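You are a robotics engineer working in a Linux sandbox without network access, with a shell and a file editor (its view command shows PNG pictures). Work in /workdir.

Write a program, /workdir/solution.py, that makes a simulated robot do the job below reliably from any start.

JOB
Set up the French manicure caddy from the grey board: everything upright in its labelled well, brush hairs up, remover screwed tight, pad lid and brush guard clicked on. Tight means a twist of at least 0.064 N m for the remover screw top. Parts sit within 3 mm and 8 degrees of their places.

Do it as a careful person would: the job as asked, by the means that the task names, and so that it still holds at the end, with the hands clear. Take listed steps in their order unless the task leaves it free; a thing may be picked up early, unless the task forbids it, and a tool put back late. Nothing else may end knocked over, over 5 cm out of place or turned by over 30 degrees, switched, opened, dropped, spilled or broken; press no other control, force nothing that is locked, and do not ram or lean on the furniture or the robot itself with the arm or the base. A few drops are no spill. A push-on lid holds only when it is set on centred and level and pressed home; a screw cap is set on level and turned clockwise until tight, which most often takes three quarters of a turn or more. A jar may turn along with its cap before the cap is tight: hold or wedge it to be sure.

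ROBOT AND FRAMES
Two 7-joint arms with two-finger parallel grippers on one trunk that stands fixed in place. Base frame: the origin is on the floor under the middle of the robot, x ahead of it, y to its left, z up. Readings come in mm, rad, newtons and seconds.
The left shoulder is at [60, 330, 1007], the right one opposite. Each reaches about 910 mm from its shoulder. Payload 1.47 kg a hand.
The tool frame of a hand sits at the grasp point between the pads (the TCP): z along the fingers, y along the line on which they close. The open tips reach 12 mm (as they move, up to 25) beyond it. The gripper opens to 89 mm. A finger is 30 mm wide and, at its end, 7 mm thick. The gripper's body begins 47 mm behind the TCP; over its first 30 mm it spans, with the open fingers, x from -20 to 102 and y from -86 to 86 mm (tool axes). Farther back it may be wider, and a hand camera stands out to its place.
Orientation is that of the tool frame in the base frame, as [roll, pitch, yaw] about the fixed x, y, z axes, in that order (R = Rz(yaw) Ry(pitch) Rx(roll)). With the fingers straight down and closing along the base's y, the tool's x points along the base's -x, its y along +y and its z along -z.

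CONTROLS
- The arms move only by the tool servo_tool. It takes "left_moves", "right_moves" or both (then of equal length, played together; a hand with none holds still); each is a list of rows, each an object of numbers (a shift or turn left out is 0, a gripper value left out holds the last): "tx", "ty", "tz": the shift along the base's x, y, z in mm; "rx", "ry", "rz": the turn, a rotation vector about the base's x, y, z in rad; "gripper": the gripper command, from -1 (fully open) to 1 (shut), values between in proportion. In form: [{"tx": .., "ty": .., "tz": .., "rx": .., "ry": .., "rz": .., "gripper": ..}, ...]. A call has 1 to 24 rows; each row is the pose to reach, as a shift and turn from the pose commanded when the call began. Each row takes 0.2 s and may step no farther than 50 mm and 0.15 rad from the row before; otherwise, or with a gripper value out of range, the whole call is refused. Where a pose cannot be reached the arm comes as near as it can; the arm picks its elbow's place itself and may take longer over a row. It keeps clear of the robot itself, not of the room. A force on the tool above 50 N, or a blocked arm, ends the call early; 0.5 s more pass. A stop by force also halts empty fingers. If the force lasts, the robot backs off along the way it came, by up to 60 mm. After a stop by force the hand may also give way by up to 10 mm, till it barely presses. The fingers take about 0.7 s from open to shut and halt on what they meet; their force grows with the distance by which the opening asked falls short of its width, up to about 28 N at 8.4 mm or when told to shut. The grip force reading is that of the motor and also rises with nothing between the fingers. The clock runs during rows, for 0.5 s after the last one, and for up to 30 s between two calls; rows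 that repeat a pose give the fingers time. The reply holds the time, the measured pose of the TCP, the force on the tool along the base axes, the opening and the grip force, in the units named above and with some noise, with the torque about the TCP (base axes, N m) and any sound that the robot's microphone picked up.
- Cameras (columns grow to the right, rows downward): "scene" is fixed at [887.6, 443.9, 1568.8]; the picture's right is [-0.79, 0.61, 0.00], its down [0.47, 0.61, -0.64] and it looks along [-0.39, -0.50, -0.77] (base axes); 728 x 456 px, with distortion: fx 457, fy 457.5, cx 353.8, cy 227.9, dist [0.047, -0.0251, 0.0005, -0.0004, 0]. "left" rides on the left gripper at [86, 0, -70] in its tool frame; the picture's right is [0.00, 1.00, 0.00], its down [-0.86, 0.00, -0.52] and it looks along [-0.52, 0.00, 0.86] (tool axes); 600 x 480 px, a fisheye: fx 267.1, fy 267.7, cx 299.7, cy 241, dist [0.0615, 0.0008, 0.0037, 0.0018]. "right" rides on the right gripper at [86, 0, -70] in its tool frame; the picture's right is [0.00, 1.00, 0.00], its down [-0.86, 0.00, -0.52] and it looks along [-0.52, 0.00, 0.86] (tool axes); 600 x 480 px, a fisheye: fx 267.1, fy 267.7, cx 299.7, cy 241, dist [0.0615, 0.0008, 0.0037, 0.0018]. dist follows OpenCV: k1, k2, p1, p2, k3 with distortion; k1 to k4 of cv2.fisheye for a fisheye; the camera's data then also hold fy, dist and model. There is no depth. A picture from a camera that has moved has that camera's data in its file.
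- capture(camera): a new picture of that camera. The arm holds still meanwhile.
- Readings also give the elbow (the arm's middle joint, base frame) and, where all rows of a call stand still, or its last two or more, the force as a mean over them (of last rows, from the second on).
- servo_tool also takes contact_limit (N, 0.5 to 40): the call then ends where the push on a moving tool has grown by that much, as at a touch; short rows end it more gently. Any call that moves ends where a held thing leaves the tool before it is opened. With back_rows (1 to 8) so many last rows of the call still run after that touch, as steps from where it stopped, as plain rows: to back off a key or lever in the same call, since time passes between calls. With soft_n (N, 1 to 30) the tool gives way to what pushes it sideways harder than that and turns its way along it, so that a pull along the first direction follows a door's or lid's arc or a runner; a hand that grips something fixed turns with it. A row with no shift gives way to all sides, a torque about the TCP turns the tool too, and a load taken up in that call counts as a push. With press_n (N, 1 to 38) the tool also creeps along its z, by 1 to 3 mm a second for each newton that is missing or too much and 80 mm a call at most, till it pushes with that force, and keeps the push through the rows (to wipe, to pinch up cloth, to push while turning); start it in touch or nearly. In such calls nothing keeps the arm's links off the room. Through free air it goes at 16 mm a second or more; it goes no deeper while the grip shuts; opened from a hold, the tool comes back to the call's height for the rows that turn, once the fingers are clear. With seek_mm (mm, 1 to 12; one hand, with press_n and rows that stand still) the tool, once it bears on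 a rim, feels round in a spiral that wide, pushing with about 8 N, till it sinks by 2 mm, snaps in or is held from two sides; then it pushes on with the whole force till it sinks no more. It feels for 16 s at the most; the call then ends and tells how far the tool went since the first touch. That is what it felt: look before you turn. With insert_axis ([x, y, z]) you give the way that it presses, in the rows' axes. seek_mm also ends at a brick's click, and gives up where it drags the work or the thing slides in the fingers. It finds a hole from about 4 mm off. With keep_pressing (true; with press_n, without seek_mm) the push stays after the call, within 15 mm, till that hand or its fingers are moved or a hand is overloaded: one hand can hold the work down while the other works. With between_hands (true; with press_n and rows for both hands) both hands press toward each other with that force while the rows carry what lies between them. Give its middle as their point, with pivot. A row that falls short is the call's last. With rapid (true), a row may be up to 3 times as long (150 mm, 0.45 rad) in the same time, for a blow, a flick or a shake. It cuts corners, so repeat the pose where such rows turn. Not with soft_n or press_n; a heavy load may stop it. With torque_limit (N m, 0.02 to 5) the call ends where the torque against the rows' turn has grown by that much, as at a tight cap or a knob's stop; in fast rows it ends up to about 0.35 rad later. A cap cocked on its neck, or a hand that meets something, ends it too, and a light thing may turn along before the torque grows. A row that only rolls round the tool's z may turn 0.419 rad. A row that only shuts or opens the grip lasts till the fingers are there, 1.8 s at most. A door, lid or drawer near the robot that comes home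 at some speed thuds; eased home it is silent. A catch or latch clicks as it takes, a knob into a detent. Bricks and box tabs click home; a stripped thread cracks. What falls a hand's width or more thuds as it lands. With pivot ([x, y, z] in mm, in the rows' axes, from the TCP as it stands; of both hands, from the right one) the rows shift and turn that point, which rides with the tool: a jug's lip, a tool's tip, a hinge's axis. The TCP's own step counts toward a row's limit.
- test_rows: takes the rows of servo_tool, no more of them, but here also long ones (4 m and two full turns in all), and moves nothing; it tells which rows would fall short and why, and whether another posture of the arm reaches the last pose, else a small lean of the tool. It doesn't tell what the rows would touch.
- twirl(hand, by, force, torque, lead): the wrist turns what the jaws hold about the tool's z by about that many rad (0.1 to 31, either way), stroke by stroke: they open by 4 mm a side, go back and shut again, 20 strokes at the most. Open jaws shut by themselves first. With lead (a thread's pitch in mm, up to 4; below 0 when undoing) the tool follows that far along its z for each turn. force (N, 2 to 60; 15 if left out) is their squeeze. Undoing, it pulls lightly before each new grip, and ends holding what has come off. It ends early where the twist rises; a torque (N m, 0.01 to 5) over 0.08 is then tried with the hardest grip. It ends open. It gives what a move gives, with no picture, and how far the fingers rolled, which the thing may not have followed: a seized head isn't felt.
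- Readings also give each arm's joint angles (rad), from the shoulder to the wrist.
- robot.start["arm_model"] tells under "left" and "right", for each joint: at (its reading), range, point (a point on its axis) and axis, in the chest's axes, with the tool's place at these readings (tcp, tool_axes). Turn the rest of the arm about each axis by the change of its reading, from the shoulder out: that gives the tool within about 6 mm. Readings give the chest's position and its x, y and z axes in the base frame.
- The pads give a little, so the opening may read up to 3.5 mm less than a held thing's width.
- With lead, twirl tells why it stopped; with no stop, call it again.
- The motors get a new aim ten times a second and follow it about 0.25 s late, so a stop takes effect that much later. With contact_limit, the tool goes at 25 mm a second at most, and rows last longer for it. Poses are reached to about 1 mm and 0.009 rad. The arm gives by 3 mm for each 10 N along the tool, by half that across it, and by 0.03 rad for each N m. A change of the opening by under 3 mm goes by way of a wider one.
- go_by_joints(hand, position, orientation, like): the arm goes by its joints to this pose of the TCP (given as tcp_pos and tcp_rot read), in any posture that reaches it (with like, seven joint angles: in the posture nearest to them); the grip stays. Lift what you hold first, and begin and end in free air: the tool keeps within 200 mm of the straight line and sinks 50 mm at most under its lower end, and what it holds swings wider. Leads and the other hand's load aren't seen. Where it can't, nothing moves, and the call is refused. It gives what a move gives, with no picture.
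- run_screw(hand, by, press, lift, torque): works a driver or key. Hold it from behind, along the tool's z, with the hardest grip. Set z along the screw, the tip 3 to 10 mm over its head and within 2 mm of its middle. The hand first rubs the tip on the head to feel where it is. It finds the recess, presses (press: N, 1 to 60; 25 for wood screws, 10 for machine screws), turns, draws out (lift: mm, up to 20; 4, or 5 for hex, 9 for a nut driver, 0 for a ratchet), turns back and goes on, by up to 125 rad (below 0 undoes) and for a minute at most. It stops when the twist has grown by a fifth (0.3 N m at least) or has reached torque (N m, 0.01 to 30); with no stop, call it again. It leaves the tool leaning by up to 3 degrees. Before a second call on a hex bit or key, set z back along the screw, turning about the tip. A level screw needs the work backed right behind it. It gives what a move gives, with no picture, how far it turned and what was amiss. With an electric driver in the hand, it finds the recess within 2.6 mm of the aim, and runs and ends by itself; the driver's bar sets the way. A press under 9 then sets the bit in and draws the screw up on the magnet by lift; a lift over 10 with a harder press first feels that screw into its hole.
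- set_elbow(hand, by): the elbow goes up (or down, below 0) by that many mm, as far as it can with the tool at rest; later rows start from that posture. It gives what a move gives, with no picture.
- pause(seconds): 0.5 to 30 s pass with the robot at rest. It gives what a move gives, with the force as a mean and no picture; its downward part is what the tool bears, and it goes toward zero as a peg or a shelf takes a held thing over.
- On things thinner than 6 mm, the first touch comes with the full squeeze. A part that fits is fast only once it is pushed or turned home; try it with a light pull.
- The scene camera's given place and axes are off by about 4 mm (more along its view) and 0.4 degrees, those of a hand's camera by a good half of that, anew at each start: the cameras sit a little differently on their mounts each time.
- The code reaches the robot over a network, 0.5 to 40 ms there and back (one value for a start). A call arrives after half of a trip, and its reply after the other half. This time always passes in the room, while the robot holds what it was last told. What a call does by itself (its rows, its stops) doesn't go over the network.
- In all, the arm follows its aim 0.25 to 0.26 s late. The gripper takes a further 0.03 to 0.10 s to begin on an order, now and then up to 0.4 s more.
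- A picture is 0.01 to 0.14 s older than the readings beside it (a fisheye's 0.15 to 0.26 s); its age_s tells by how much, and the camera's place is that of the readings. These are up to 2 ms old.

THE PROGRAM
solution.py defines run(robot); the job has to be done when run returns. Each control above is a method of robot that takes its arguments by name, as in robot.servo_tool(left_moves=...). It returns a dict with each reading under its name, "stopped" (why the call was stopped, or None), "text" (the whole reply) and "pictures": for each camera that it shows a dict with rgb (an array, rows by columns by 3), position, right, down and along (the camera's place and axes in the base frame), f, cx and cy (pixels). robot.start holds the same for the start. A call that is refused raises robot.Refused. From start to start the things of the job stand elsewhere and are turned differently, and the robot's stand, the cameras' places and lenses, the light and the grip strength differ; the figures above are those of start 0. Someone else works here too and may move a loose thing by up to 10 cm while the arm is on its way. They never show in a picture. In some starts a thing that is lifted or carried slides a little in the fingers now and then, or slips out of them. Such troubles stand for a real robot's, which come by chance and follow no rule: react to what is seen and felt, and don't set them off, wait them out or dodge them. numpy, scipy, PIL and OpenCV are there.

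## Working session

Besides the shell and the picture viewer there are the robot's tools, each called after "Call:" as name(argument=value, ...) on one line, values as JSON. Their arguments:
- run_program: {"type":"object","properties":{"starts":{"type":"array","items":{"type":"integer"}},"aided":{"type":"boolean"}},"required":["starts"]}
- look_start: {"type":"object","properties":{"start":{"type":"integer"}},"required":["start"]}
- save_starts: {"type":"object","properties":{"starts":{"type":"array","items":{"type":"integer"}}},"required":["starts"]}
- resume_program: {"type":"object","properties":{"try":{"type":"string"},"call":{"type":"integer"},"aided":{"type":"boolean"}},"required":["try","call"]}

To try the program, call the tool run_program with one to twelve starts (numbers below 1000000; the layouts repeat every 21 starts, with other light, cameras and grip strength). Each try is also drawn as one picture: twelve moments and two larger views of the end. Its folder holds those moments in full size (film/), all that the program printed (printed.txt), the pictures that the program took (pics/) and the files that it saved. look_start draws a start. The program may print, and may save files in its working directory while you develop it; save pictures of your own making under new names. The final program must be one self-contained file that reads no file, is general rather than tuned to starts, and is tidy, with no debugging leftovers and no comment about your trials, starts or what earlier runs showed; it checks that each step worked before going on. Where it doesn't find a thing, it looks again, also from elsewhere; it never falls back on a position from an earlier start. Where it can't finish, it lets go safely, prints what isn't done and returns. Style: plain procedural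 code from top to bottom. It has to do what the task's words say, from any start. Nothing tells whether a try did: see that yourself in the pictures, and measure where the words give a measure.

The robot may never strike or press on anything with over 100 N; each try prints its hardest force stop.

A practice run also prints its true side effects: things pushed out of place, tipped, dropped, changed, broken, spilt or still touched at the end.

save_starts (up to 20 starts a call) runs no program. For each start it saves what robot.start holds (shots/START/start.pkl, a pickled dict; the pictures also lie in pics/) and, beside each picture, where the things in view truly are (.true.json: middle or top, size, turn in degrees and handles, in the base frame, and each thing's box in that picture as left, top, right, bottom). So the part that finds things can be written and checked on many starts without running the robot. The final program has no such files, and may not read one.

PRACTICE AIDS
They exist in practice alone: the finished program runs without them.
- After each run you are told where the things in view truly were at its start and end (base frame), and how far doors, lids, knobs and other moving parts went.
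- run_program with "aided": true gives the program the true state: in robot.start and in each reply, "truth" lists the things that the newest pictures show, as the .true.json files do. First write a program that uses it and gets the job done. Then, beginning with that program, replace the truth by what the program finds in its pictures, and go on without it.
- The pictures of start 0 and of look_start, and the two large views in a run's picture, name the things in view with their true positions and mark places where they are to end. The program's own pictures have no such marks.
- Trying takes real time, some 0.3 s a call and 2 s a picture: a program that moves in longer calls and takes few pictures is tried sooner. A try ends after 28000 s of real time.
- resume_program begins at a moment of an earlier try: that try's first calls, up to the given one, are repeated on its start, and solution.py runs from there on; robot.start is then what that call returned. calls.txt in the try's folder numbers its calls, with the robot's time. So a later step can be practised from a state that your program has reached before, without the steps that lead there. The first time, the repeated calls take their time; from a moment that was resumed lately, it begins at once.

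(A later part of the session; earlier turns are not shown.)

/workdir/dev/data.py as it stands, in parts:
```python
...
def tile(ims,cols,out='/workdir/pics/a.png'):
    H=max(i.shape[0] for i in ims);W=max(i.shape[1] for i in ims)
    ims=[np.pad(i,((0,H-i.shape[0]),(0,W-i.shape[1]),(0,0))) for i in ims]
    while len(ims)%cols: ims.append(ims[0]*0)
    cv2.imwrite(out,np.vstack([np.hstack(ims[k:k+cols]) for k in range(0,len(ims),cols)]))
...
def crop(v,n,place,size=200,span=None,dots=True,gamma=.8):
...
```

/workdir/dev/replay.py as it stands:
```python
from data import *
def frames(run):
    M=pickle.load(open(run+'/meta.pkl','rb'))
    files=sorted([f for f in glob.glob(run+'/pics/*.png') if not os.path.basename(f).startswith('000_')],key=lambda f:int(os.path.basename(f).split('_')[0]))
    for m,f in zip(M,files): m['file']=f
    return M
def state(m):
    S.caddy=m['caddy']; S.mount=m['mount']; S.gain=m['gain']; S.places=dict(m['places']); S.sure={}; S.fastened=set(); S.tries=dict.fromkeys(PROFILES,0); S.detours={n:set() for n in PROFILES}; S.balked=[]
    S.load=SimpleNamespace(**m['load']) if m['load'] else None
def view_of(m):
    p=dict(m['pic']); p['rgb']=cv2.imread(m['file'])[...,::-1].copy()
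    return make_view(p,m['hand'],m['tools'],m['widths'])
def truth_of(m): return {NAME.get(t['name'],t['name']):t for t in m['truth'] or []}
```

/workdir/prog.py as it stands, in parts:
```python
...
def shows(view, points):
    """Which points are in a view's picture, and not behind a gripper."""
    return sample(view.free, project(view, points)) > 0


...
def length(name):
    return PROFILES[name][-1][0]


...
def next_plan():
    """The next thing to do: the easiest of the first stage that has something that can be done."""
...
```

Call:
run_program(starts=[63,65,66,67,68,73], aided=true)

```text
start 63: the program ran to its end; ended at 1658 s after 1109 calls; force stops 0; side effects: none; picture: runs/017_start63/film.png
truly, at the start (base frame, mm): new white polish middle [690.0, 203.0, 800.0], turned -123.0 degrees; new top coat middle [606.0, 250.0, 794.0], turned -9.0 degrees; new base coat middle [686.0, 280.0, 794.0], turned -71.0 degrees; new pink polish middle [596.0, 78.0, 800.0], turned -43.0 degrees; new remover middle [641.0, -278.0, 815.0], turned 103.0 degrees; dip cup middle [543.0, 275.0, 773.0], turned 31.0 degrees; pad tub middle [660.0, -432.0, 790.0], turned -23.0 degrees; filbert brush middle [519.0, 95.0, 781.0], turned 2.0 degrees; remover screw top middle [548.0, -226.0, 775.0], turned -17.0 degrees; pad tub lid middle [498.0, -35.0, 778.0], turned -176.0 degrees; brush guard middle [551.0, 89.0, 789.0], turned 72.0 degrees; grey work board middle [600.0, -100.0, 771.0], turned -90.0 degrees; caddy block middle [647.0, -100.0, 781.0], turned -90.0 degrees; practice nail with the white peg middle [795.0, 125.0, 784.0], turned -90.0 degrees; practice nail with the black peg middle [795.0, 81.0, 784.0], turned -85.0 degrees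; practice nail with the blue peg middle [795.0, 169.0, 784.0], turned -93.0 degrees
truly, at the end (base frame, mm): new white polish middle [691.0, -133.0, 814.0], turned -134.0 degrees; new top coat middle [690.0, -198.0, 814.0], turned -12.0 degrees; new base coat middle [691.0, -1.0, 814.0], turned 140.0 degrees; new pink polish middle [690.0, -67.0, 814.0], turned -58.0 degrees; new remover middle [622.0, 1.0, 829.0], turned 125.0 degrees; dip cup middle [622.0, -67.0, 800.0], turned 82.0 degrees; pad tub middle [623.0, -194.0, 806.0], turned 36.0 degrees; filbert brush middle [618.0, -126.0, 849.0], turned 88.0 degrees; remover screw top middle [622.0, 1.0, 873.0], turned -76.0 degrees; pad tub lid middle [623.0, -194.0, 836.0], turned -136.0 degrees; brush guard middle [554.0, 4.0, 772.0], turned 90.0 degrees
truly, parts that move: clean-up brush bristles turns from -65 (shut) to 65 (open) degrees: 0 at the start, 0 to 0 on the way, 0 at the end; sanding bit turns from 0 (shut) to 360 (open) degrees: -0 at the start, -0 to -0 on the way, -0 at the end; electric nail file switch turns from -12 (shut) to 12 (open) degrees: -12 at the start, -12 to -12 on the way, -12 at the end
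Not done: brush, brush guard
real 2394 cpu 339 robot 1658 mem 613

start 65: the program ran to its end; ended at 1784 s after 1209 calls; force stops 0; side effects: none; picture: runs/017_start65/film.png
truly, at the start (base frame, mm): new white polish middle [512.0, 313.0, 800.0], turned -138.0 degrees; new top coat middle [517.0, 432.0, 774.0], turned 4.0 degrees; new base coat middle [404.0, 111.0, 800.0], turned 95.0 degrees; new pink polish middle [546.0, 435.0, 794.0], turned -166.0 degrees; new remover middle [541.0, -132.0, 815.0], turned 175.0 degrees; dip cup middle [594.0, 232.0, 779.0], turned 20.0 degrees; pad tub middle [427.0, -301.0, 786.0], turned 74.0 degrees; filbert brush middle [420.0, 245.0, 781.0], turned 2.0 degrees; remover screw top middle [514.0, -303.0, 769.0], turned 99.0 degrees; pad tub lid middle [407.0, 41.0, 779.0], turned 156.0 degrees; brush guard middle [584.0, 318.0, 789.0], turned 77.0 degrees; caddy block middle [547.0, 50.0, 781.0], turned -90.0 degrees; grey work board middle [500.0, 50.0, 771.0], turned -90.0 degrees; clean-up brush middle [692.0, -44.0, 764.0], turned 58.0 degrees; practice nail with the gold peg middle [695.0, 187.0, 784.0], turned -85.0 degrees; practice nail with the black peg middle [695.0, 231.0, 784.0], turned -85.0 degrees
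truly, at the end (base frame, mm): new white polish middle [591.0, 17.0, 814.0], turned -11.0 degrees; new top coat middle [589.0, -50.0, 814.0], turned -165.0 degrees; new base coat middle [590.0, 149.0, 814.0], turned -127.0 degrees; new pink polish middle [591.0, 83.0, 814.0], turned 175.0 degrees; new remover middle [521.0, 150.0, 829.0], turned 15.0 degrees; dip cup middle [560.0, 134.0, 810.0], turned 5.0 degrees; pad tub middle [524.0, -43.0, 806.0], turned 98.0 degrees; filbert brush middle [521.0, 25.0, 848.0], turned -39.0 degrees; remover screw top middle [521.0, 150.0, 873.0], turned 99.0 degrees; pad tub lid middle [524.0, -43.0, 836.0], turned 31.0 degrees; brush guard middle [536.0, 94.0, 819.0], turned 45.0 degrees; emery board middle [652.0, -380.0, 766.0], turned -89.0 degrees; emery board middle [677.0, -383.0, 766.0], turned -91.0 degrees; sanding bit middle [675.0, 505.0, 771.0], turned to -0.0 degrees (shut 0.0, open 360.0); practice nail with the green peg middle [695.0, 363.0, 784.0], turned -97.0 degrees
truly, parts that move: right table drawer slides from 0 (shut) to 300 (open) mm: 0 at the start, 0 to 0 on the way, 0 at the end; left table drawer slides from 0 (shut) to 300 (open) mm: 0 at the start, 0 to 0 on the way, 0 at the end; sanding bit turns from 0 (shut) to 360 (open) degrees: -0 at the start, -0 to -0 on the way, -0 at the end; clean-up brush bristles turns from -65 (shut) to 65 (open) degrees: 0 at the start, 0 to 0 on the way, 0 at the end; electric nail file switch turns from -12 (shut) to 12 (open) degrees: -12 at the start, -12 to -12 on the way, -12 at the end
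Not done: dip cup, brush guard
real 2987 cpu 424 robot 1784 mem 589

start 66: the program ran to its end; ended at 3175 s after 2413 calls; force stops 0; side effects: none; picture: runs/017_start66/film.png
truly, at the start (base frame, mm): new white polish middle [451.0, 339.0, 794.0], turned 16.0 degrees; new top coat middle [401.0, -6.0, 800.0], turned -105.0 degrees; new base coat middle [365.0, -149.0, 794.0], turned 87.0 degrees; new pink polish middle [540.0, 136.0, 800.0], turned -174.0 degrees; new remover middle [395.0, -296.0, 815.0], turned 56.0 degrees; dip cup middle [387.0, -76.0, 779.0], turned -126.0 degrees; pad tub middle [551.0, -249.0, 792.0], turned 84.0 degrees; filbert brush middle [420.0, 145.0, 781.0], turned 2.0 degrees; remover screw top middle [421.0, -171.0, 775.0], turned 113.0 degrees; pad tub lid middle [582.0, -337.0, 778.0], turned -175.0 degrees; brush guard middle [388.0, 95.0, 789.0], turned -99.0 degrees; caddy block middle [547.0, -50.0, 781.0], turned -90.0 degrees; grey work board middle [500.0, -50.0, 771.0], turned -90.0 degrees; practice nail with the black peg middle [695.0, 131.0, 784.0], turned -85.0 degrees; practice nail with the gold peg middle [695.0, 87.0, 784.0], turned -85.0 degrees; practice nail with the white peg middle [695.0, 175.0, 784.0], turned -90.0 degrees
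truly, at the end (base frame, mm): new white polish middle [591.0, -83.0, 814.0], turned 75.0 degrees; new top coat middle [591.0, -149.0, 814.0], turned -122.0 degrees; new base coat middle [590.0, 49.0, 814.0], turned 112.0 degrees; new pink polish middle [590.0, -18.0, 814.0], turned 93.0 degrees; new remover middle [521.0, 51.0, 829.0], turned -83.0 degrees; dip cup middle [354.0, -60.0, 773.0], turned -133.0 degrees; pad tub middle [524.0, -143.0, 806.0], turned 100.0 degrees; filbert brush middle [521.0, -75.0, 848.0], turned 89.0 degrees; remover screw top middle [521.0, 51.0, 873.0], turned 86.0 degrees; pad tub lid middle [524.0, -143.0, 836.0], turned 16.0 degrees; brush guard middle [497.0, -41.0, 819.0], turned -109.0 degrees; emery board middle [652.0, -480.0, 766.0], turned -89.0 degrees; sanding bit middle [675.0, 405.0, 771.0], turned to -0.0 degrees (shut 0.0, open 360.0); electric nail file switch middle [675.0, 515.0, 785.0], turned to -12.0 degrees (shut -12.0, open 12.0); electric nail file middle [675.0, 484.0, 771.0], turned -90.0 degrees; emery board middle [677.0, -483.0, 766.0], turned -91.0 degrees
truly, parts that move: sanding bit turns from 0 (shut) to 360 (open) degrees: -0 at the start, -0 to -0 on the way, -0 at the end; left table drawer slides from 0 (shut) to 300 (open) mm: 0 at the start, 0 to 0 on the way, 0 at the end; electric nail file switch turns from -12 (shut) to 12 (open) degrees: -12 at the start, -12 to -12 on the way, -12 at the end; right table drawer slides from 0 (shut) to 300 (open) mm: 0 at the start, 0 to 0 on the way, 0 at the end; clean-up brush bristles turns from -65 (shut) to 65 (open) degrees: 0 at the start, 0 to 0 on the way, 0 at the end
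Not done: dip cup, brush guard
real 5634 cpu 704 robot 3175 mem 745

start 67: the program ran to its end; ended at 1260 s after 933 calls; force stops 0; side effects: none; picture: runs/017_start67/film.png
truly, at the start (base frame, mm): new white polish middle [640.0, 297.0, 800.0], turned 37.0 degrees; new top coat middle [712.0, 337.0, 800.0], turned 99.0 degrees; new base coat middle [661.0, 450.0, 794.0], turned 123.0 degrees; new pink polish middle [546.0, 127.0, 800.0], turned 97.0 degrees; new remover middle [668.0, -108.0, 815.0], turned 38.0 degrees; dip cup middle [519.0, 277.0, 776.0], turned -142.0 degrees; pad tub middle [593.0, -169.0, 792.0], turned -90.0 degrees; filbert brush middle [570.0, 295.0, 781.0], turned 2.0 degrees; remover screw top middle [720.0, -208.0, 775.0], turned 51.0 degrees; pad tub lid middle [651.0, -287.0, 772.0], turned 99.0 degrees; brush guard middle [649.0, -197.0, 789.0], turned -26.0 degrees; grey work board middle [650.0, 100.0, 771.0], turned -90.0 degrees; caddy block middle [697.0, 100.0, 781.0], turned -90.0 degrees
truly, at the end (base frame, mm): new white polish middle [741.0, 66.0, 814.0], turned 25.0 degrees; new top coat middle [741.0, 1.0, 814.0], turned 75.0 degrees; new base coat middle [740.0, 199.0, 814.0], turned 136.0 degrees; new pink polish middle [740.0, 133.0, 814.0], turned 93.0 degrees; new remover middle [671.0, 200.0, 829.0], turned 64.0 degrees; dip cup middle [672.0, 133.0, 800.0], turned -115.0 degrees; pad tub middle [674.0, 7.0, 806.0], turned -84.0 degrees; filbert brush middle [671.0, 75.0, 848.0], turned 73.0 degrees; remover screw top middle [671.0, 200.0, 873.0], turned 27.0 degrees; pad tub lid middle [674.0, 7.0, 836.0], turned 130.0 degrees; brush guard middle [671.0, 75.0,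 912.0], turned 84.0 degrees
truly, parts that move: clean-up brush bristles turns from -65 (shut) to 65 (open) degrees: 0 at the start, 0 to 0 on the way, 0 at the end; right table drawer slides from 0 (shut) to 300 (open) mm: 0 at the start, 0 to 0 on the way, 0 at the end; sanding bit turns from 0 (shut) to 360 (open) degrees: -0 at the start, -0 to -0 on the way, -0 at the end; electric nail file switch turns from -12 (shut) to 12 (open) degrees: -12 at the start, -12 to -12 on the way, -12 at the end
The caddy is set up.
real 1817 cpu 131 robot 1260 mem 330

start 68: the program ran to its end; ended at 2542 s after 1621 calls; force stops 0; side effects: none; picture: runs/017_start68/film.png
truly, at the start (base frame, mm): new white polish middle [655.0, 428.0, 774.0], turned 178.0 degrees; new top coat middle [733.0, 303.0, 800.0], turned 98.0 degrees; new base coat middle [536.0, 254.0, 800.0], turned -92.0 degrees; new pink polish middle [614.0, 270.0, 800.0], turned -79.0 degrees; new remover middle [589.0, -190.0, 815.0], turned -86.0 degrees; dip cup middle [522.0, 14.0, 777.0], turned -26.0 degrees; pad tub middle [554.0, -314.0, 786.0], turned -100.0 degrees; filbert brush middle [570.0, 245.0, 781.0], turned 2.0 degrees; remover screw top middle [523.0, 122.0, 773.0], turned -171.0 degrees; pad tub lid middle [573.0, -105.0, 778.0], turned 31.0 degrees; brush guard middle [607.0, 188.0, 789.0], turned -79.0 degrees; grey work board middle [650.0, 50.0, 771.0], turned -90.0 degrees; caddy block middle [697.0, 50.0, 781.0], turned -90.0 degrees
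truly, at the end (base frame, mm): new white polish middle [741.0, 17.0, 814.0], turned 75.0 degrees; new top coat middle [740.0, -49.0, 814.0], turned 78.0 degrees; new base coat middle [740.0, 148.0, 814.0], turned 37.0 degrees; new pink polish middle [739.0, 83.0, 814.0], turned 5.0 degrees; new remover middle [671.0, 149.0, 829.0], turned -179.0 degrees; dip cup middle [670.0, 83.0, 800.0], turned -23.0 degrees; pad tub middle [674.0, -43.0, 806.0], turned -64.0 degrees; filbert brush middle [671.0, 25.0, 848.0], turned 7.0 degrees; remover screw top middle [576.0, -17.0, 775.0], turned 138.0 degrees; pad tub lid middle [674.0, -43.0, 836.0], turned 1.0 degrees; brush guard middle [615.0, 159.0, 772.0], turned 14.0 degrees
truly, parts that move: clean-up brush bristles turns from -65 (shut) to 65 (open) degrees: 0 at the start, 0 to 0 on the way, 0 at the end; right table drawer slides from 0 (shut) to 300 (open) mm: 0 at the start, 0 to 0 on the way, 0 at the end; sanding bit turns from 0 (shut) to 360 (open) degrees: -0 at the start, -0 to -0 on the way, -0 at the end; electric nail file switch turns from -12 (shut) to 12 (open) degrees: -12 at the start, -12 to -12 on the way, -12 at the end; left table drawer slides from 0 (shut) to 300 (open) mm: 0 at the start, 0 to 0 on the way, 0 at the end
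Not done: screw top, brush guard
real 4000 cpu 400 robot 2542 mem 510

start 73: the program ran to its end; ended at 2200 s after 1264 calls; force stops 0; side effects: none; picture: runs/017_start73/film.png
truly, at the start (base frame, mm): new white polish middle [379.0, 451.0, 794.0], turned 105.0 degrees; new top coat middle [434.0, 346.0, 800.0], turned -98.0 degrees; new base coat middle [535.0, 316.0, 800.0], turned 64.0 degrees; new pink polish middle [515.0, 493.0, 794.0], turned -140.0 degrees; new remover middle [487.0, -93.0, 815.0], turned 149.0 degrees; dip cup middle [332.0, 71.0, 779.0], turned 93.0 degrees; pad tub middle [339.0, -61.0, 792.0], turned -82.0 degrees; filbert brush middle [369.0, 295.0, 781.0], turned 2.0 degrees; remover screw top middle [342.0, 22.0, 775.0], turned -63.0 degrees; pad tub lid middle [468.0, -290.0, 772.0], turned 127.0 degrees; brush guard middle [400.0, 178.0, 789.0], turned -12.0 degrees; caddy block middle [497.0, 100.0, 781.0], turned -90.0 degrees; grey work board middle [450.0, 100.0, 771.0], turned -90.0 degrees; practice nail with the green peg middle [645.0, 413.0, 784.0], turned -97.0 degrees; clean-up brush middle [642.0, 6.0, 764.0], turned 58.0 degrees; practice nail with the blue peg middle [645.0, 369.0, 784.0], turned -93.0 degrees
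truly, at the end (base frame, mm): new white polish middle [540.0, 68.0, 814.0], turned 121.0 degrees; new top coat middle [540.0, 2.0, 814.0], turned 46.0 degrees; new base coat middle [540.0, 200.0, 814.0], turned 50.0 degrees; new pink polish middle [541.0, 134.0, 814.0], turned 163.0 degrees; new remover middle [472.0, 201.0, 829.0], turned 160.0 degrees; dip cup middle [472.0, 135.0, 800.0], turned -66.0 degrees; pad tub middle [474.0, 8.0, 806.0], turned 147.0 degrees; filbert brush middle [518.0, 101.0, 801.0], turned -108.0 degrees; remover screw top middle [472.0, 201.0, 873.0], turned -47.0 degrees; pad tub lid middle [472.0, -62.0, 792.0], turned 158.0 degrees; brush guard middle [400.0, 178.0, 789.0], turned -12.0 degrees; emery board middle [602.0, -330.0, 766.0], turned -89.0 degrees; practice nail with the green peg middle [645.0, 413.0, 784.0], turned -97.0 degrees; emery board middle [627.0, -333.0, 766.0], turned -91.0 degrees; practice nail with the blue peg middle [645.0, 369.0, 784.0], turned -93.0 degrees; practice nail with the white peg middle [645.0, 325.0, 784.0], turned -90.0 degrees
truly, parts that move: clean-up brush bristles turns from -65 (shut) to 65 (open) degrees: 0 at the start, 0 to 0 on the way, 0 at the end; sanding bit turns from 0 (shut) to 360 (open) degrees: -0 at the start, -0 to -0 on the way, -0 at the end; electric nail file switch turns from -12 (shut) to 12 (open) degrees: -12 at the start, -12 to -12 on the way, -12 at the end
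Not done: pad lid, brush, brush guard
real 3801 cpu 355 robot 2200 mem 306
```

```bash
cd /workdir; cat > dev/ev2.sh <<'E'
#!/bin/bash
for r in "$@"; do echo "=== $r"; grep -v "^#\|^    \(examine\|in_hand\|watch True\|measure_hold\|lower\|seen_home\|search remover.*pad lid.*brush guard\)\|hand, to\|^stroke\|^real\|next_plan.*home cost [01]\." $r/log.txt | sed 's/ pick \[.*//; s/^    //; s/next_plan/  plan/; s/stopped in row.*the held thing left.*/SLIP/; s/\[ */[/g; s/\.\([] ]\)/\1/g; s/  */ /g' | cut -c1-150 | awk '{k=$1" "$2" "$3; if(k==p){c++} else {if(c>0)print "   ... x" c " last: " l; c=0; print}; p=k; l=$0}' ; done
E
bash dev/ev2.sh runs/017_start63 runs/017_start65 runs/017_start67
```

```text
=== runs/017_start63
DROPPED base coat at 13 of 18, from [43 124 17]
search base coat 0.70 [676 166 780] [-0.26 0.96 0.02] TRUE #115 [676 166 781] tilt 90
DROPPED pink polish at 3 of 11, from [-3 105 16]
search pink polish 0.73 [597 77 800] [0.01 0.01 1 ] TRUE #154 [597 78 800] tilt 0
DROPPED white polish at 12 of 20, from [42 40 72]
search white polish 0.73 [691 -1 814] [-0.01 -0.02 1 ] TRUE #226 [690 -1 814] tilt 0
DROPPED top coat at 16 of 27, from [21 13 72]
search top coat 0.54 [657 -27 830] [0.01 0.01 1 ] TRUE #298 [657 -27 830] tilt 0
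 plan base coat left home cost 2.2 pitch 60 w35
DROPPED remover at 13 of 15, from [-26 99 21]
search remover 0.77 [619 -21 844] [-0 -0.01 1 ] TRUE #399 [619 -21 845] tilt 0
the fingers did not hold the dip cup
search dip cup 0.87 [611 280 772] [-0.01 -0.02 1 ] TRUE #466 [611 280 773] tilt 0
DROPPED dip cup at 17 of 22, from [-27 44 99]
the left arm was stopped: out of reach
search dip cup 0.74 [594 69 779] [0.47 -0.88 0.08] TRUE #504 [594 69 780] tilt 85
DROPPED pad tub at 12 of 14, from [-23 -96 22]
search pad tub 0.68 [629 -231 821] [0.01 0 1 ] TRUE #541 [628 -231 822] tilt 0
 plan brush left home cost 6.4 pitch 70 w17
DROPPED brush at 3 of 21, from [-113 217 48]
search brush 0.66 [519 94 780] [-0.01 -1 -0.02] TRUE #611 [519 95 781] tilt 90
 plan brush left home cost 5.1 pitch 80 w17
 plan dip cup left lie cost 18.2 pitch 120 w50
the dip cup is not where it was put
search dip cup 0.68 [607 96 780] [0.91 -0.41 0.08] TRUE #698 [607 96 780] tilt 85
 plan dip cup left home cost 8.0 pitch 70 w42
DROPPED screw top at 13 of 20, from [-43 43 105]
search screw top 0.87 [587 -102 804] [-0.01 -0 1 ] TRUE #767 [587 -101 805] tilt 0
 plan screw top right home cost 3.0 pitch 0 w44
the screw top was not free to be gripped
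search screw top 0.81 [587 -101 803] [0 0.02 1 ] TRUE #798 [587 -101 805] tilt 0
 plan screw top right home cost 7.0 pitch 0 w44
the screw top was not free to be gripped
search screw top 0.82 [587 -101 804] [-0.01 0.01 1 ] TRUE #828 [587 -101 805] tilt 0
 plan screw top right home cost 7.8 pitch 0 w36
DROPPED pad lid at 7 of 19, from [-82 -20 124]
search pad lid 0.85 [553 -102 791] [-0.55 -0.01 0.83] TRUE #929 [552 -102 792] tilt 34
DROPPED brush guard at 9 of 18, from [-50 46 94]
search brush guard 0.55 [555 3 770] [1 0 0.02] TRUE #1000 [554 4 772] tilt 90
 plan None
the brush is no longer in its place
search brush 0.21 TRUE #1034 [624 -125 849] tilt 2
search brush 0.05 TRUE #1054 [624 -125 849] tilt 2
search brush 0.22 TRUE #1079 [618 -126 849] tilt 3
search brush 0.23 TRUE #1107 [618 -126 849] tilt 3
 plan None
Not done: brush, brush guard
=== runs/017_start65
DROPPED base coat at 6 of 12, from [1 91 18]
search base coat 0.70 [423 117 781] [-1 -0.05 0.01] TRUE #112 [422 117 781] tilt 90
DROPPED pink polish at 6 of 20, from [16 244 33]
search pink polish 0.74 [555 361 800] [-0.01 -0.02 1 ] TRUE #181 [555 361 800] tilt 0
DROPPED white polish at 16 of 19, from [42 -33 29]
search white polish 0.63 [534 -18 806] [-0.44 -0.72 -0.54] TRUE #305 [534 -18 805] tilt 124
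 plan base coat left home cost 2.7 pitch 70 w35
 plan top coat left home cost 5.2 pitch 60 w35
DROPPED top coat at 21 of 30, from [13 -29 55]
search top coat 0.69 [554 92 830] [-0.02 -0.01 1 ] TRUE #413 [553 92 830] tilt 0
 plan white polish left stand cost 11.8 pitch 70 w44
DROPPED remover at 12 of 15, from [-27 101 20]
search remover 0.58 [493 118 816] [-0.37 0.93 0.01] TRUE #545 [493 120 817] tilt 90
DROPPED pad tub at 7 of 15, from [-56 -178 23]
search pad tub 0.73 [470 -186 791] [-0.01 -0 1 ] TRUE #581 [470 -186 792] tilt 0
DROPPED dip cup at 11 of 15, from [-26 32 72]
search dip cup 0.61 [560 135 810] [0.14 -0.99 0.09] TRUE #683 [560 134 810] tilt 85
 plan brush left home cost 2.6 pitch 60 w25
DROPPED brush at 15 of 21, from [-41 11 20]
search brush 0.66 [532 55 801] [0.52 -0.85 0.02] TRUE #718 [532 54 801] tilt 89
 plan brush left home cost 6.6 pitch 80 w25
DROPPED screw top at 5 of 28, from [-30 -195 20]
search screw top 0.71 [514 -234 774] [0 0.03 1 ] TRUE #789 [514 -234 775] tilt 0
DROPPED pad lid at 8 of 11, from [-23 -94 61]
search pad lid 0.81 [417 -9 778] [-0.01 0.01 -1 ] TRUE #885 [417 -9 778] tilt 180
 plan pad lid left lie cost 13.1 pitch 150 w76
the pad lid is not where it was put
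search pad lid 0.71 [436 -135 794] [0.92 -0.39 0.01] TRUE #934 [436 -135 794] tilt 90
 plan pad lid right stand cost 7.3 pitch 48 w33
DROPPED brush guard at 16 of 21, from [-21 -5 153]
search brush guard 0.04 TRUE #1037 [536 94 819] tilt 0
   ... x3 last: search brush guard 0.20 TRUE #1105 [536 94 819] tilt 0
 plan None
search brush guard 0.04 TRUE #1138 [536 94 819] tilt 0
   ... x3 last: search brush guard 0.18 TRUE #1207 [536 94 819] tilt 0
 plan None
Not done: dip cup, brush guard
=== runs/017_start67
DROPPED base coat at 1 of 17, from [-20 298 2]
search base coat 0.73 [685 402 781] [0.21 -0.98 0.04] TRUE #116 [685 401 781] tilt 89
DROPPED pink polish at 10 of 12, from [43 32 22]
search pink polish 0.64 [706 134 830] [-0.02 -0 1 ] TRUE #155 [706 134 830] tilt 0
DROPPED white polish at 2 of 18, from [-30 134 16]
search white polish 0.73 [639 295 800] [0 0.01 1 ] TRUE #226 [639 296 800] tilt 0
DROPPED top coat at 10 of 21, from [31 36 72]
search top coat 0.70 [725 194 831] [-0 0.01 1 ] TRUE #298 [724 194 830] tilt 0
 plan base coat left home cost 2.2 pitch 60 w35
DROPPED remover at 2 of 16, from [-29 -137 19]
search remover 0.74 [665 -108 814] [-0 -0 1] TRUE #405 [665 -108 815] tilt 0
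DROPPED dip cup at 13 of 15, from [-25 32 74]
search dip cup 0.75 [648 155 808] [-0.01 0 1 ] TRUE #475 [647 156 809] tilt 0
DROPPED pad tub at 10 of 12, from [-24 -94 21]
search pad tub 0.75 [654 -22 821] [0 0.01 1 ] TRUE #547 [654 -22 822] tilt 0
 plan brush left home cost 2.5 pitch 60 w25
DROPPED brush at 16 of 22, from [-40 9 43]
search brush 0.74 [642 94 800] [0.61 -0.8 0.01] TRUE #619 [642 93 800] tilt 89
 plan brush left home cost 8.1 pitch 80 w17
 plan screw top right stand cost 3.0 pitch 0 w44
DROPPED screw top at 7 of 14, from [-91 -249 26]
search screw top 0.72 [656 -175 774] [0 0.04 1 ] TRUE #688 [656 -175 775] tilt 0
 plan screw top right stand cost 3.3 pitch 0 w44
DROPPED pad lid at 4 of 18, from [-38 -296 41]
search pad lid 0.83 [646 -272 771] [0 0 1] TRUE #815 [646 -272 772] tilt 0
the right arm was stopped: out of reach
DROPPED brush guard at 7 of 17, from [-32 -123 90]
search brush guard 0.78 [662 -57 789] [0 -0.01 1 ] TRUE #884 [662 -57 789] tilt 0
 plan None
   ... x1 last:  plan None
The caddy is set up.
```

```bash
cd /workdir && bash dev/ev2.sh runs/017_start66 runs/017_start68 runs/017_start73 | cut -c1-130
```

```text
=== runs/017_start66
DROPPED base coat at 6 of 16, from [-60 8 18]
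search base coat 0.73 [428 -94 800] [0.01 0.02 1 ] TRUE #113 [428 -94 800] tilt 0
DROPPED pink polish at 6 of 14, from [30 76 73]
search pink polish 0.70 [558 128 780] [-0 1 0.02] TRUE #179 [558 128 781] tilt 90
DROPPED white polish at 6 of 24, from [-37 212 -5]
search white polish 0.71 [493 197 781] [0.27 -0.96 0.01] TRUE #214 [493 196 781] tilt 90
DROPPED top coat at 2 of 14, from [-94 4 16]
search top coat 0.64 [402 -7 799] [0 -0.02 1 ] TRUE #250 [402 -6 800] tilt 0
 plan pink polish left home cost 2.5 pitch 60 w35
 plan white polish left home cost 2.6 pitch 70 w35
DROPPED remover at 14 of 20, from [-42 56 20]
search remover 0.78 [405 -99 787] [-0.98 -0.22 -0.02] TRUE #385 [404 -100 787] tilt 90
DROPPED pad tub at 6 of 8, from [-26 -94 23]
search pad tub 1.00 [523 -143 806] [0 0 1] TRUE #599 [523 -140 815] tilt 30
 plan remover left lie cost 19.4 pitch 120 w60
not where it was: dip cup
search dip cup 0.42 [357 -60 772] [-0 -0 1] TRUE #813 [357 -60 773] tilt 0
   ... x1 last: search dip cup 0.56 [357 -60 773] [0.01 0.01 1 ] TRUE #830 [357 -60 773] tilt 0
DROPPED dip cup at 2 of 11, from [-118 9 12]
search dip cup 0.38 [676 199 778] [0.88 -0.01 0.47] TRUE #866 [354 -60 773] tilt 0
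   ... x3 last: search dip cup 0.32 [681 171 773] [-0 -0.01 1 ] TRUE #934 [354 -60 773] tilt 0
the remover did not go in
search remover 0.75 [423 -244 787] [0.34 -0.94 0 ] TRUE #1005 [423 -245 787] tilt 90
 plan remover right home cost 2.0 pitch 60 w60
 plan dip cup left home cost 3.0 pitch 0 w50
not where it was: dip cup
search dip cup 0.39 [677 176 781] [0.39 0.65 -0.65] TRUE #1062 [354 -60 773] tilt 0
   ... x3 last: search dip cup 0.37 [679 110 778] [-0.99 0 -0.13] TRUE #1130 [354 -60 773] tilt 0
 plan dip cup left stand cost 10.5 pitch 70 w50
the fingers did not hold the dip cup
search dip cup 0.37 [678 168 776] [-0.24 -0.2 0.95] TRUE #1173 [354 -60 773] tilt 0
   ... x3 last: search dip cup 0.31 [681 169 774] [0.01 -0.02 1 ] TRUE #1241 [354 -60 773] tilt 0
 plan dip cup left home cost 3.0 pitch 0 w50
not where it was: dip cup
search dip cup 0.39 [676 172 781] [0.38 0.64 -0.67] TRUE #1264 [354 -60 773] tilt 0
   ... x3 last: search dip cup 0.31 [680 163 775] [-0 0 1] TRUE #1332 [354 -60 773] tilt 0
 plan dip cup left home cost 3.0 pitch 0 w50
not where it was: dip cup
search dip cup 0.39 [677 171 780] [0.29 0.87 -0.4 ] TRUE #1355 [354 -60 773] tilt 0
   ... x3 last: search dip cup 0.32 [681 171 772] [-0.02 0 1 ] TRUE #1423 [354 -60 773] tilt 0
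 plan dip cup left home cost 3.0 pitch 0 w50
not where it was: dip cup
search dip cup 0.32 [676 169 773] [-0.06 -0 1 ] TRUE #1446 [354 -60 773] tilt 0
   ... x3 last: search dip cup 0.31 [681 177 773] [-0.02 -0.02 1 ] TRUE #1514 [354 -60 773] tilt 0
 plan dip cup left home cost 3.0 pitch 0 w50
not where it was: dip cup
search dip cup 0.35 [675 160 774] [-0.04 -0.01 1 ] TRUE #1540 [354 -60 773] tilt 0
   ... x3 last: search dip cup 0.29 TRUE #1608 [354 -60 773] tilt 0
 plan brush left home cost 2.7 pitch 80 w25
DROPPED brush at 16 of 24, from [-58 36 23]
search brush 0.33 [456 -57 799] [0.92 -0.4 0.05] TRUE #1647 [456 -65 792] tilt 73; dip cup 0.37 [676 167 781] [0.35 0.77 -0.54] TR
search brush 0.03 TRUE #1664 [456 -65 792] tilt 73; dip cup 0.37 [676 167 781] [0.35 0.77 -0.54] TRUE #1664 [354 -60 773] tilt 0
search brush 0.31 [451 -63 795] [0.97 -0.2 0.13] TRUE #1689 [456 -65 792] tilt 73; dip cup 0.32 [681 118 775] [-0.01 -0.06 1 ] TRU
search brush 0.35 [457 -65 798] [0.98 -0.16 0.1 ] TRUE #1715 [456 -65 792] tilt 73; dip cup 0.30 TRUE #1715 [354 -60 773] tilt 0
 plan brush right home cost 3.4 pitch 70 w25
the brush did not go in
search brush 0.63 [471 -67 798] [0.93 -0.18 0.32] TRUE #1785 [457 -64 792] tilt 72
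 plan brush left home cost 7.8 pitch 80 w25
DROPPED screw top at 10 of 18, from [-55 35 93]
search screw top 0.84 [463 -76 774] [-0.01 0.01 1 ] TRUE #1855 [463 -75 775] tilt 0
 plan screw top left stand cost 9.0 pitch 36 w44
DROPPED pad lid at 10 of 13, from [-25 -92 60]
search pad lid 0.78 [559 -275 780] [-0.21 0.41 -0.89] TRUE #1981 [559 -274 780] tilt 153
 plan pad lid right lie cost 12.9 pitch 135 w76
the pad lid is not where it was put
search pad lid 0.81 [467 -244 778] [-0.01 0.01 -1 ] TRUE #2030 [467 -244 778] tilt 180
 plan pad lid right lie cost 13.3 pitch 150 w76
the pad lid is not where it was put
search pad lid 0.66 [486 156 795] [0.92 -0.39 0 ] TRUE #2079 [486 156 795] tilt 90
 plan pad lid left lie cost 11.2 pitch 70 w76
the pad lid is not where it was put
search pad lid 0.62 [544 139 795] [0.38 0.93 0 ] TRUE #2129 [543 139 795] tilt 90
 plan pad lid left stand cost 6.6 pitch 48 w33
DROPPED brush guard at 11 of 15, from [-24 -25 154]
search brush guard 0.15 TRUE #2241 [497 -41 819] tilt 0
   ... x3 last: search brush guard 0.07 TRUE #2309 [497 -41 819] tilt 0
 plan None
search brush guard 0.23 TRUE #2343 [497 -41 819] tilt 0
   ... x3 last: search brush guard 0.07 TRUE #2411 [497 -41 819] tilt 0
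 plan None
Not done: dip cup, brush guard
=== runs/017_start68
DROPPED base coat at 7 of 15, from [-38 138 17]
search base coat 0.68 [584 175 780] [-0.47 -0.88 0.01] TRUE #124 [584 174 781] tilt 90
not where it was: brush guard
search brush guard 0.69 [615 160 771] [-0.26 0.96 0.01] TRUE #151 [614 159 772] tilt 89
DROPPED pink polish at 7 of 13, from [20 68 16]
search pink polish 0.59 [676 138 803] [0.4 -0.88 0.25] TRUE #190 [677 135 803] tilt 73
DROPPED top coat at 4 of 18, from [40 138 16]
search top coat 0.72 [734 253 800] [-0 0 1] TRUE #234 [734 253 800] tilt 0
 plan white polish left home cost 2.2 pitch 60 w35
DROPPED white polish at 14 of 27, from [-7 88 44]
search white polish 0.68 [720 233 780] [0.82 0.57 -0 ] TRUE #313 [720 233 781] tilt 90
 plan pink polish left home cost 2.5 pitch 70 w35
 plan white polish left stand cost 7.2 pitch 80 w35
 plan base coat left home cost 8.4 pitch 70 w27
DROPPED remover at 17 of 19, from [-27 98 21]
search remover 0.69 [681 218 799] [0.08 0.83 -0.55] TRUE #499 [682 218 799] tilt 123
DROPPED dip cup at 6 of 11, from [-47 26 22]
search dip cup 0.41 [604 36 783] [-0.37 -0.76 0.53] TRUE #539 [602 34 780] tilt 84
   ... x1 last: search dip cup 0.78 [602 34 780] [0.89 -0.44 0.11] TRUE #559 [602 34 780] tilt 84
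DROPPED pad tub at 4 of 16, from [-86 -239 -2]
search pad tub 0.82 [573 -288 790] [-0 -0.15 0.99] TRUE #598 [573 -288 790] tilt 9
the fingers did not hold the pad tub
search pad tub 0.67 [541 -374 786] [-0 0 1] TRUE #634 [541 -374 786] tilt 0
 plan remover left home cost 3.0 pitch 80 w60
 plan dip cup left lie cost 12.1 pitch 90 w46
the dip cup is not where it was put
search dip cup 0.82 [567 93 780] [0.91 -0.4 0.06] TRUE #755 [567 93 780] tilt 86
 plan dip cup right home cost 8.3 pitch 70 w42
 plan brush left home cost 2.5 pitch 60 w25
DROPPED brush at 6 of 21, from [-95 166 11]
search brush 0.70 [604 188 780] [0.22 -0.97 0.12] TRUE #826 [604 191 779] tilt 83
 plan brush left lie cost 17.0 pitch 105 w17
   ... x1 last:  plan brush left home cost 7.1 pitch 80 w25
watch False [330 -420 1030 -0.3 0 0 ]
DROPPED screw top at 5 of 13, from [-82 92 92]
search screw top 0.49 [604 120 779] [0.15 0.98 0.16] TRUE #935 [605 119 779] tilt 90
   ... x1 last: search screw top 0.72 [604 119 779] [1 0.07 0.02] TRUE #955 [605 119 779] tilt 90
 plan screw top right lie cost 14.0 pitch 90 w44
the screw top is not where it was put
search screw top 0.70 [573 -20 778] [-0.36 -0.93 -0.03] TRUE #1005 [573 -20 779] tilt 90
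 plan screw top left stand cost 7.0 pitch 60 w44
the screw top did not go in
search screw top 0.78 [577 -18 775] [0.03 -0.05 1 ] TRUE #1111 [577 -19 775] tilt 180
the screw top did not go in
search screw top 0.78 [576 -19 775] [0.04 -0.03 1 ] TRUE #1183 [576 -19 775] tilt 180
the screw top did not go in
search screw top 0.74 [576 -18 775] [0.01 -0.05 1 ] TRUE #1257 [576 -19 775] tilt 180
the screw top did not go in
search screw top 0.78 [574 -17 775] [0.02 -0.04 1 ] TRUE #1331 [575 -18 775] tilt 180
the screw top did not go in
search screw top 0.74 [576 -17 775] [0.02 -0.05 1 ] TRUE #1402 [576 -17 775] tilt 180
DROPPED pad lid at 7 of 10, from [-23 -93 62]
the right arm was stopped: out of reach
search pad lid 0.77 [571 -107 780] [0.35 0.27 -0.9 ] TRUE #1440 [571 -107 780] tilt 153
 plan pad lid right lie cost 12.9 pitch 150 w76
the pad lid is not where it was put
search pad lid 0.37 [561 84 794] [0.39 0.9 -0.19] TRUE #1493 [563 89 795] tilt 90
   ... x2 last: search pad lid 0.60 [563 89 795] [0.36 0.93 0.01] TRUE #1538 [563 89 795] tilt 90
 plan pad lid left stand cost 6.8 pitch 48 w33
 plan None
   ... x1 last:  plan None
Not done: screw top, brush guard
=== runs/017_start73
DROPPED base coat at 3 of 9, from [41 138 16]
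search base coat 0.75 [536 289 799] [0 0.01 1 ] TRUE #113 [536 290 800] tilt 0
DROPPED pink polish at 11 of 23, from [34 154 53]
search pink polish 0.77 [529 287 799] [0 0.01 1 ] TRUE #180 [529 287 800] tilt 0
DROPPED white polish at 11 of 26, from [-30 137 58]
search white polish 0.81 [439 311 800] [-0 -0.01 1 ] TRUE #245 [438 311 800] tilt 0
DROPPED top coat at 16 of 23, from [37 -77 73]
search top coat 0.67 [465 142 807] [-0.51 0.85 -0.11] TRUE #313 [464 143 807] tilt 97
 plan top coat right home cost 6.9 pitch 70 w35
DROPPED remover at 3 of 16, from [-15 -101 20]
search remover 0.79 [486 -75 813] [0 -0 1] TRUE #384 [486 -75 815] tilt 0
DROPPED dip cup at 6 of 10, from [-27 34 22]
search dip cup 0.54 [409 120 780] [1 -0.08 -0.02] TRUE #449 [410 118 780] tilt 86
DROPPED pad tub at 8 of 10, from [-24 -93 22]
search pad tub 0.72 [394 -13 793] [1 -0 0] TRUE #487 [393 -13 794] tilt 90
 plan pad tub left home cost 4.2 pitch 80 w74
 plan dip cup right lie cost 13.4 pitch 80 w46
the dip cup is not where it was put
search dip cup 0.75 [433 -92 779] [-0.31 -0.95 0.08] TRUE #567 [433 -92 780] tilt 85
 plan dip cup right home cost 3.5 pitch 48 w50
 plan brush left home cost 4.0 pitch 60 w25
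DROPPED brush at 20 of 22, from [-25 -26 23]
search brush 0.69 [518 100 800] [0.96 -0.29 0.01] TRUE #634 [517 100 801] tilt 89
DROPPED screw top at 3 of 15, from [-97 3 36]
search screw top 0.84 [360 47 775] [-0 -0 1] TRUE #670 [360 46 775] tilt 0
DROPPED pad lid at 13 of 16, from [-24 -92 60]
search pad lid 0.81 [475 -54 794] [0.01 -0.67 0.74] TRUE #768 [475 -54 794] tilt 43
the pad lid did not go in
search pad lid 0.81 [473 -53 794] [-0 -0.69 0.73] TRUE #837 [473 -54 795] tilt 44
the pad lid did not go in
search pad lid 0.79 [474 -54 794] [-0 -0.66 0.75] TRUE #904 [474 -55 794] tilt 41
the pad lid did not go in
search pad lid 0.81 [474 -55 792] [0 -0.63 0.77] TRUE #973 [474 -56 794] tilt 40
the pad lid did not go in
search pad lid 0.81 [473 -56 792] [0.01 -0.63 0.78] TRUE #1040 [473 -56 794] tilt 39
the pad lid did not go in
search pad lid 0.79 [473 -58 792] [0 -0.59 0.81] TRUE #1109 [473 -59 793] tilt 37
the pad lid did not go in
search pad lid 0.81 [472 -60 791] [0.01 -0.56 0.83] TRUE #1176 [472 -61 792] tilt 35
the pad lid did not go in
search pad lid 0.82 [473 -61 791] [0.01 -0.54 0.84] TRUE #1248 [472 -62 792] tilt 33
 plan None
   ... x1 last:  plan None
Not done: pad lid, brush, brush guard
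```

```bash
cd /workdir && cat > dev/t21.py <<'E'
from replay import *
# crops around true centres: RUN name first last [span]
ims=[]
args=sys.argv[1:]
while args:
    run,name,a,b=args[:4]; args=args[4:]; row=[]
    for m in frames('runs/'+run):
        if int(a)<=m['n']<=int(b) and name in truth_of(m):
            state(m); v=view_of(m); c=np.array(truth_of(m)[name]['centre'])
            if not shows(v,c[None])[0]: continue
            im=crop(v,name,(c-UP*length(name)/2,UP),200,45,False); cv2.putText(im,str(m['n']),(2,14),0,.5,(0,255,0),1); row.append((np.linalg.norm(v.eye-c),im))
    row=[im for d,im in sorted(row,key=lambda r:r[0])[:8]]
    ims+=row+[np.zeros((200,200,3),np.uint8)]*(8-len(row))
tile(ims,8)
E
OMP_NUM_THREADS=1 python3 dev/t21.py 017_start66 "dip cup" 845 934 017_start65 "brush guard" 1015 1105 017_start68 "screw top" 1030 1125 017_start68 "screw top" 915 1010 017_start66 "pad tub" 400 599 017_start73 "pad lid" 750 830; grep -n "DROPPED pad tub" -A12 runs/017_start66/log.txt | cut -c1-170; grep -n "search pad tub" -B8 runs/017_start66/log.txt | cut -c1-170
```

```text
702:DROPPED pad tub at 6 of 8, from [-26. -94.  23.]
703-#580 t605 r recover>free_hand>let_go>set_opening n1 p[520.9, -143.9, 873.2] F[0.3, 0.3, -0.2] Mz0.03 w77.7   q [ 0.51  0.21 -0.13  2.07  0.03  0.87  0.02]
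704-#581 t606 r recover>free_hand>let_go>move n3 p[521.7, -143.1, 893.2] F[0.2, -0.9, -0.4] Mz0.02 w77.7   q [ 0.51  0.18 -0.13  2.04  0.03  0.92  0.02]
705-#582 t607 r recover>free_hand>let_go>move n2 p[522.4, -143.6, 927.1] F[-0.5, -1.0, 0.0] Mz-0.04 w77.7   q [ 0.51  0.14 -0.13  1.99  0.02  1.02  0.02]
706-#583 t610 r recover>park>travel n8 p[332.8, -418.5, 1026.5] F[-0.6, 0.0, -0.8] Mz0.00 w77.7   q [ 0.15 -0.72 -0.35  2.44 -0.22  1.39  0.23]
707-#584 t612 r seek>side_views>views_from>travel n7 p[495.6, -198.3, 936.5] F[0.4, -0.1, 0.9] Mz-0.02 w88.2   q [ 0.42 -0.11 -0.11  2.3  -0.07  0.82  0.36]
708-#585 t612 r seek>side_views>views_from>look n1 p[495.2, -198.6, 936.5] F[0.5, 0.3, -0.1] Mz0.00 w88.2   q [ 0.42 -0.11 -0.11  2.3  -0.07  0.81  0.36]
709-#586 capture right seek>side_views>views_from>look>capture
710-#587 t614 r seek>side_views>views_from>travel n4 p[492.3, -339.1, 937.6] F[-0.1, 0.0, -0.2] Mz0.03 w88.2   q [ 0.27 -0.2  -0.29  2.38 -0.07  0.81  0.03]
711-#588 t615 r seek>side_views>views_from>look n1 p[492.5, -338.9, 937.8] F[0.1, -0.1, 1.3] Mz0.01 w88.2   q [ 0.27 -0.2  -0.29  2.37 -0.07  0.81  0.03]
712-#589 capture right seek>side_views>views_from>look>capture
713-#590 t616 r seek>side_views>views_from>travel n4 p[492.2, -479.6, 938.8] F[0.6, 0.6, -0.4] Mz0.01 w88.2   q [ 0.15 -0.12 -0.49  2.28  0.    0.83 -0.35]
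714-#591 t617 r seek>side_views>views_from>look n1 p[493.2, -479.1, 938.6] F[-0.5, -0.7, -0.1] Mz-0.02 w88.2   q [ 0.15 -0.11 -0.49  2.28  0.    0.83 -0.34]
718-#595 capture right seek>side_views>views_from>look>capture
719-#596 t622 r seek>side_views>views_from>park>travel n7 p[332.5, -417.5, 1027.8] F[0.6, 0.5, 0.0] Mz0.02 w88.2   q [-0.08 -0.69 -0.17  2.45 -0.12  1.37  0.11]
720-#597 t624 r seek>side_views>views_from>travel n7 p[359.4, -169.1, 912.8] F[-0.1, 0.4, -0.7] Mz-0.01 w88.2   q [ 0.19 -0.75  0.53  2.98  0.06  0.4   0.62]
721-#598 t624 r seek>side_views>views_from>look n1 p[359.7, -169.0, 913.1] F[-0.1, -0.1, 0.5] Mz0.00 w88.2   q [ 0.19 -0.75  0.52  2.98  0.06  0.4   0.62]
722-#599 capture right seek>side_views>views_from>look>capture
723-#600 t627 r seek>side_views>park>travel n7 p[330.0, -418.4, 1026.3] F[-0.1, 0.1, -1.1] Mz-0.03 w88.2   q [-0.07 -0.7  -0.19  2.46 -0.11  1.37  0.11]
724-    examine pad tub 0.68 moved [ 0.4  0.1 -0.4] tilt 0.5
725-    seen_home pad tub True
726:    search pad tub 1.00 [ 523. -143.  806.] [0. 0. 1.] TRUE #599 [ 523. -140.  815.] tilt 30
```

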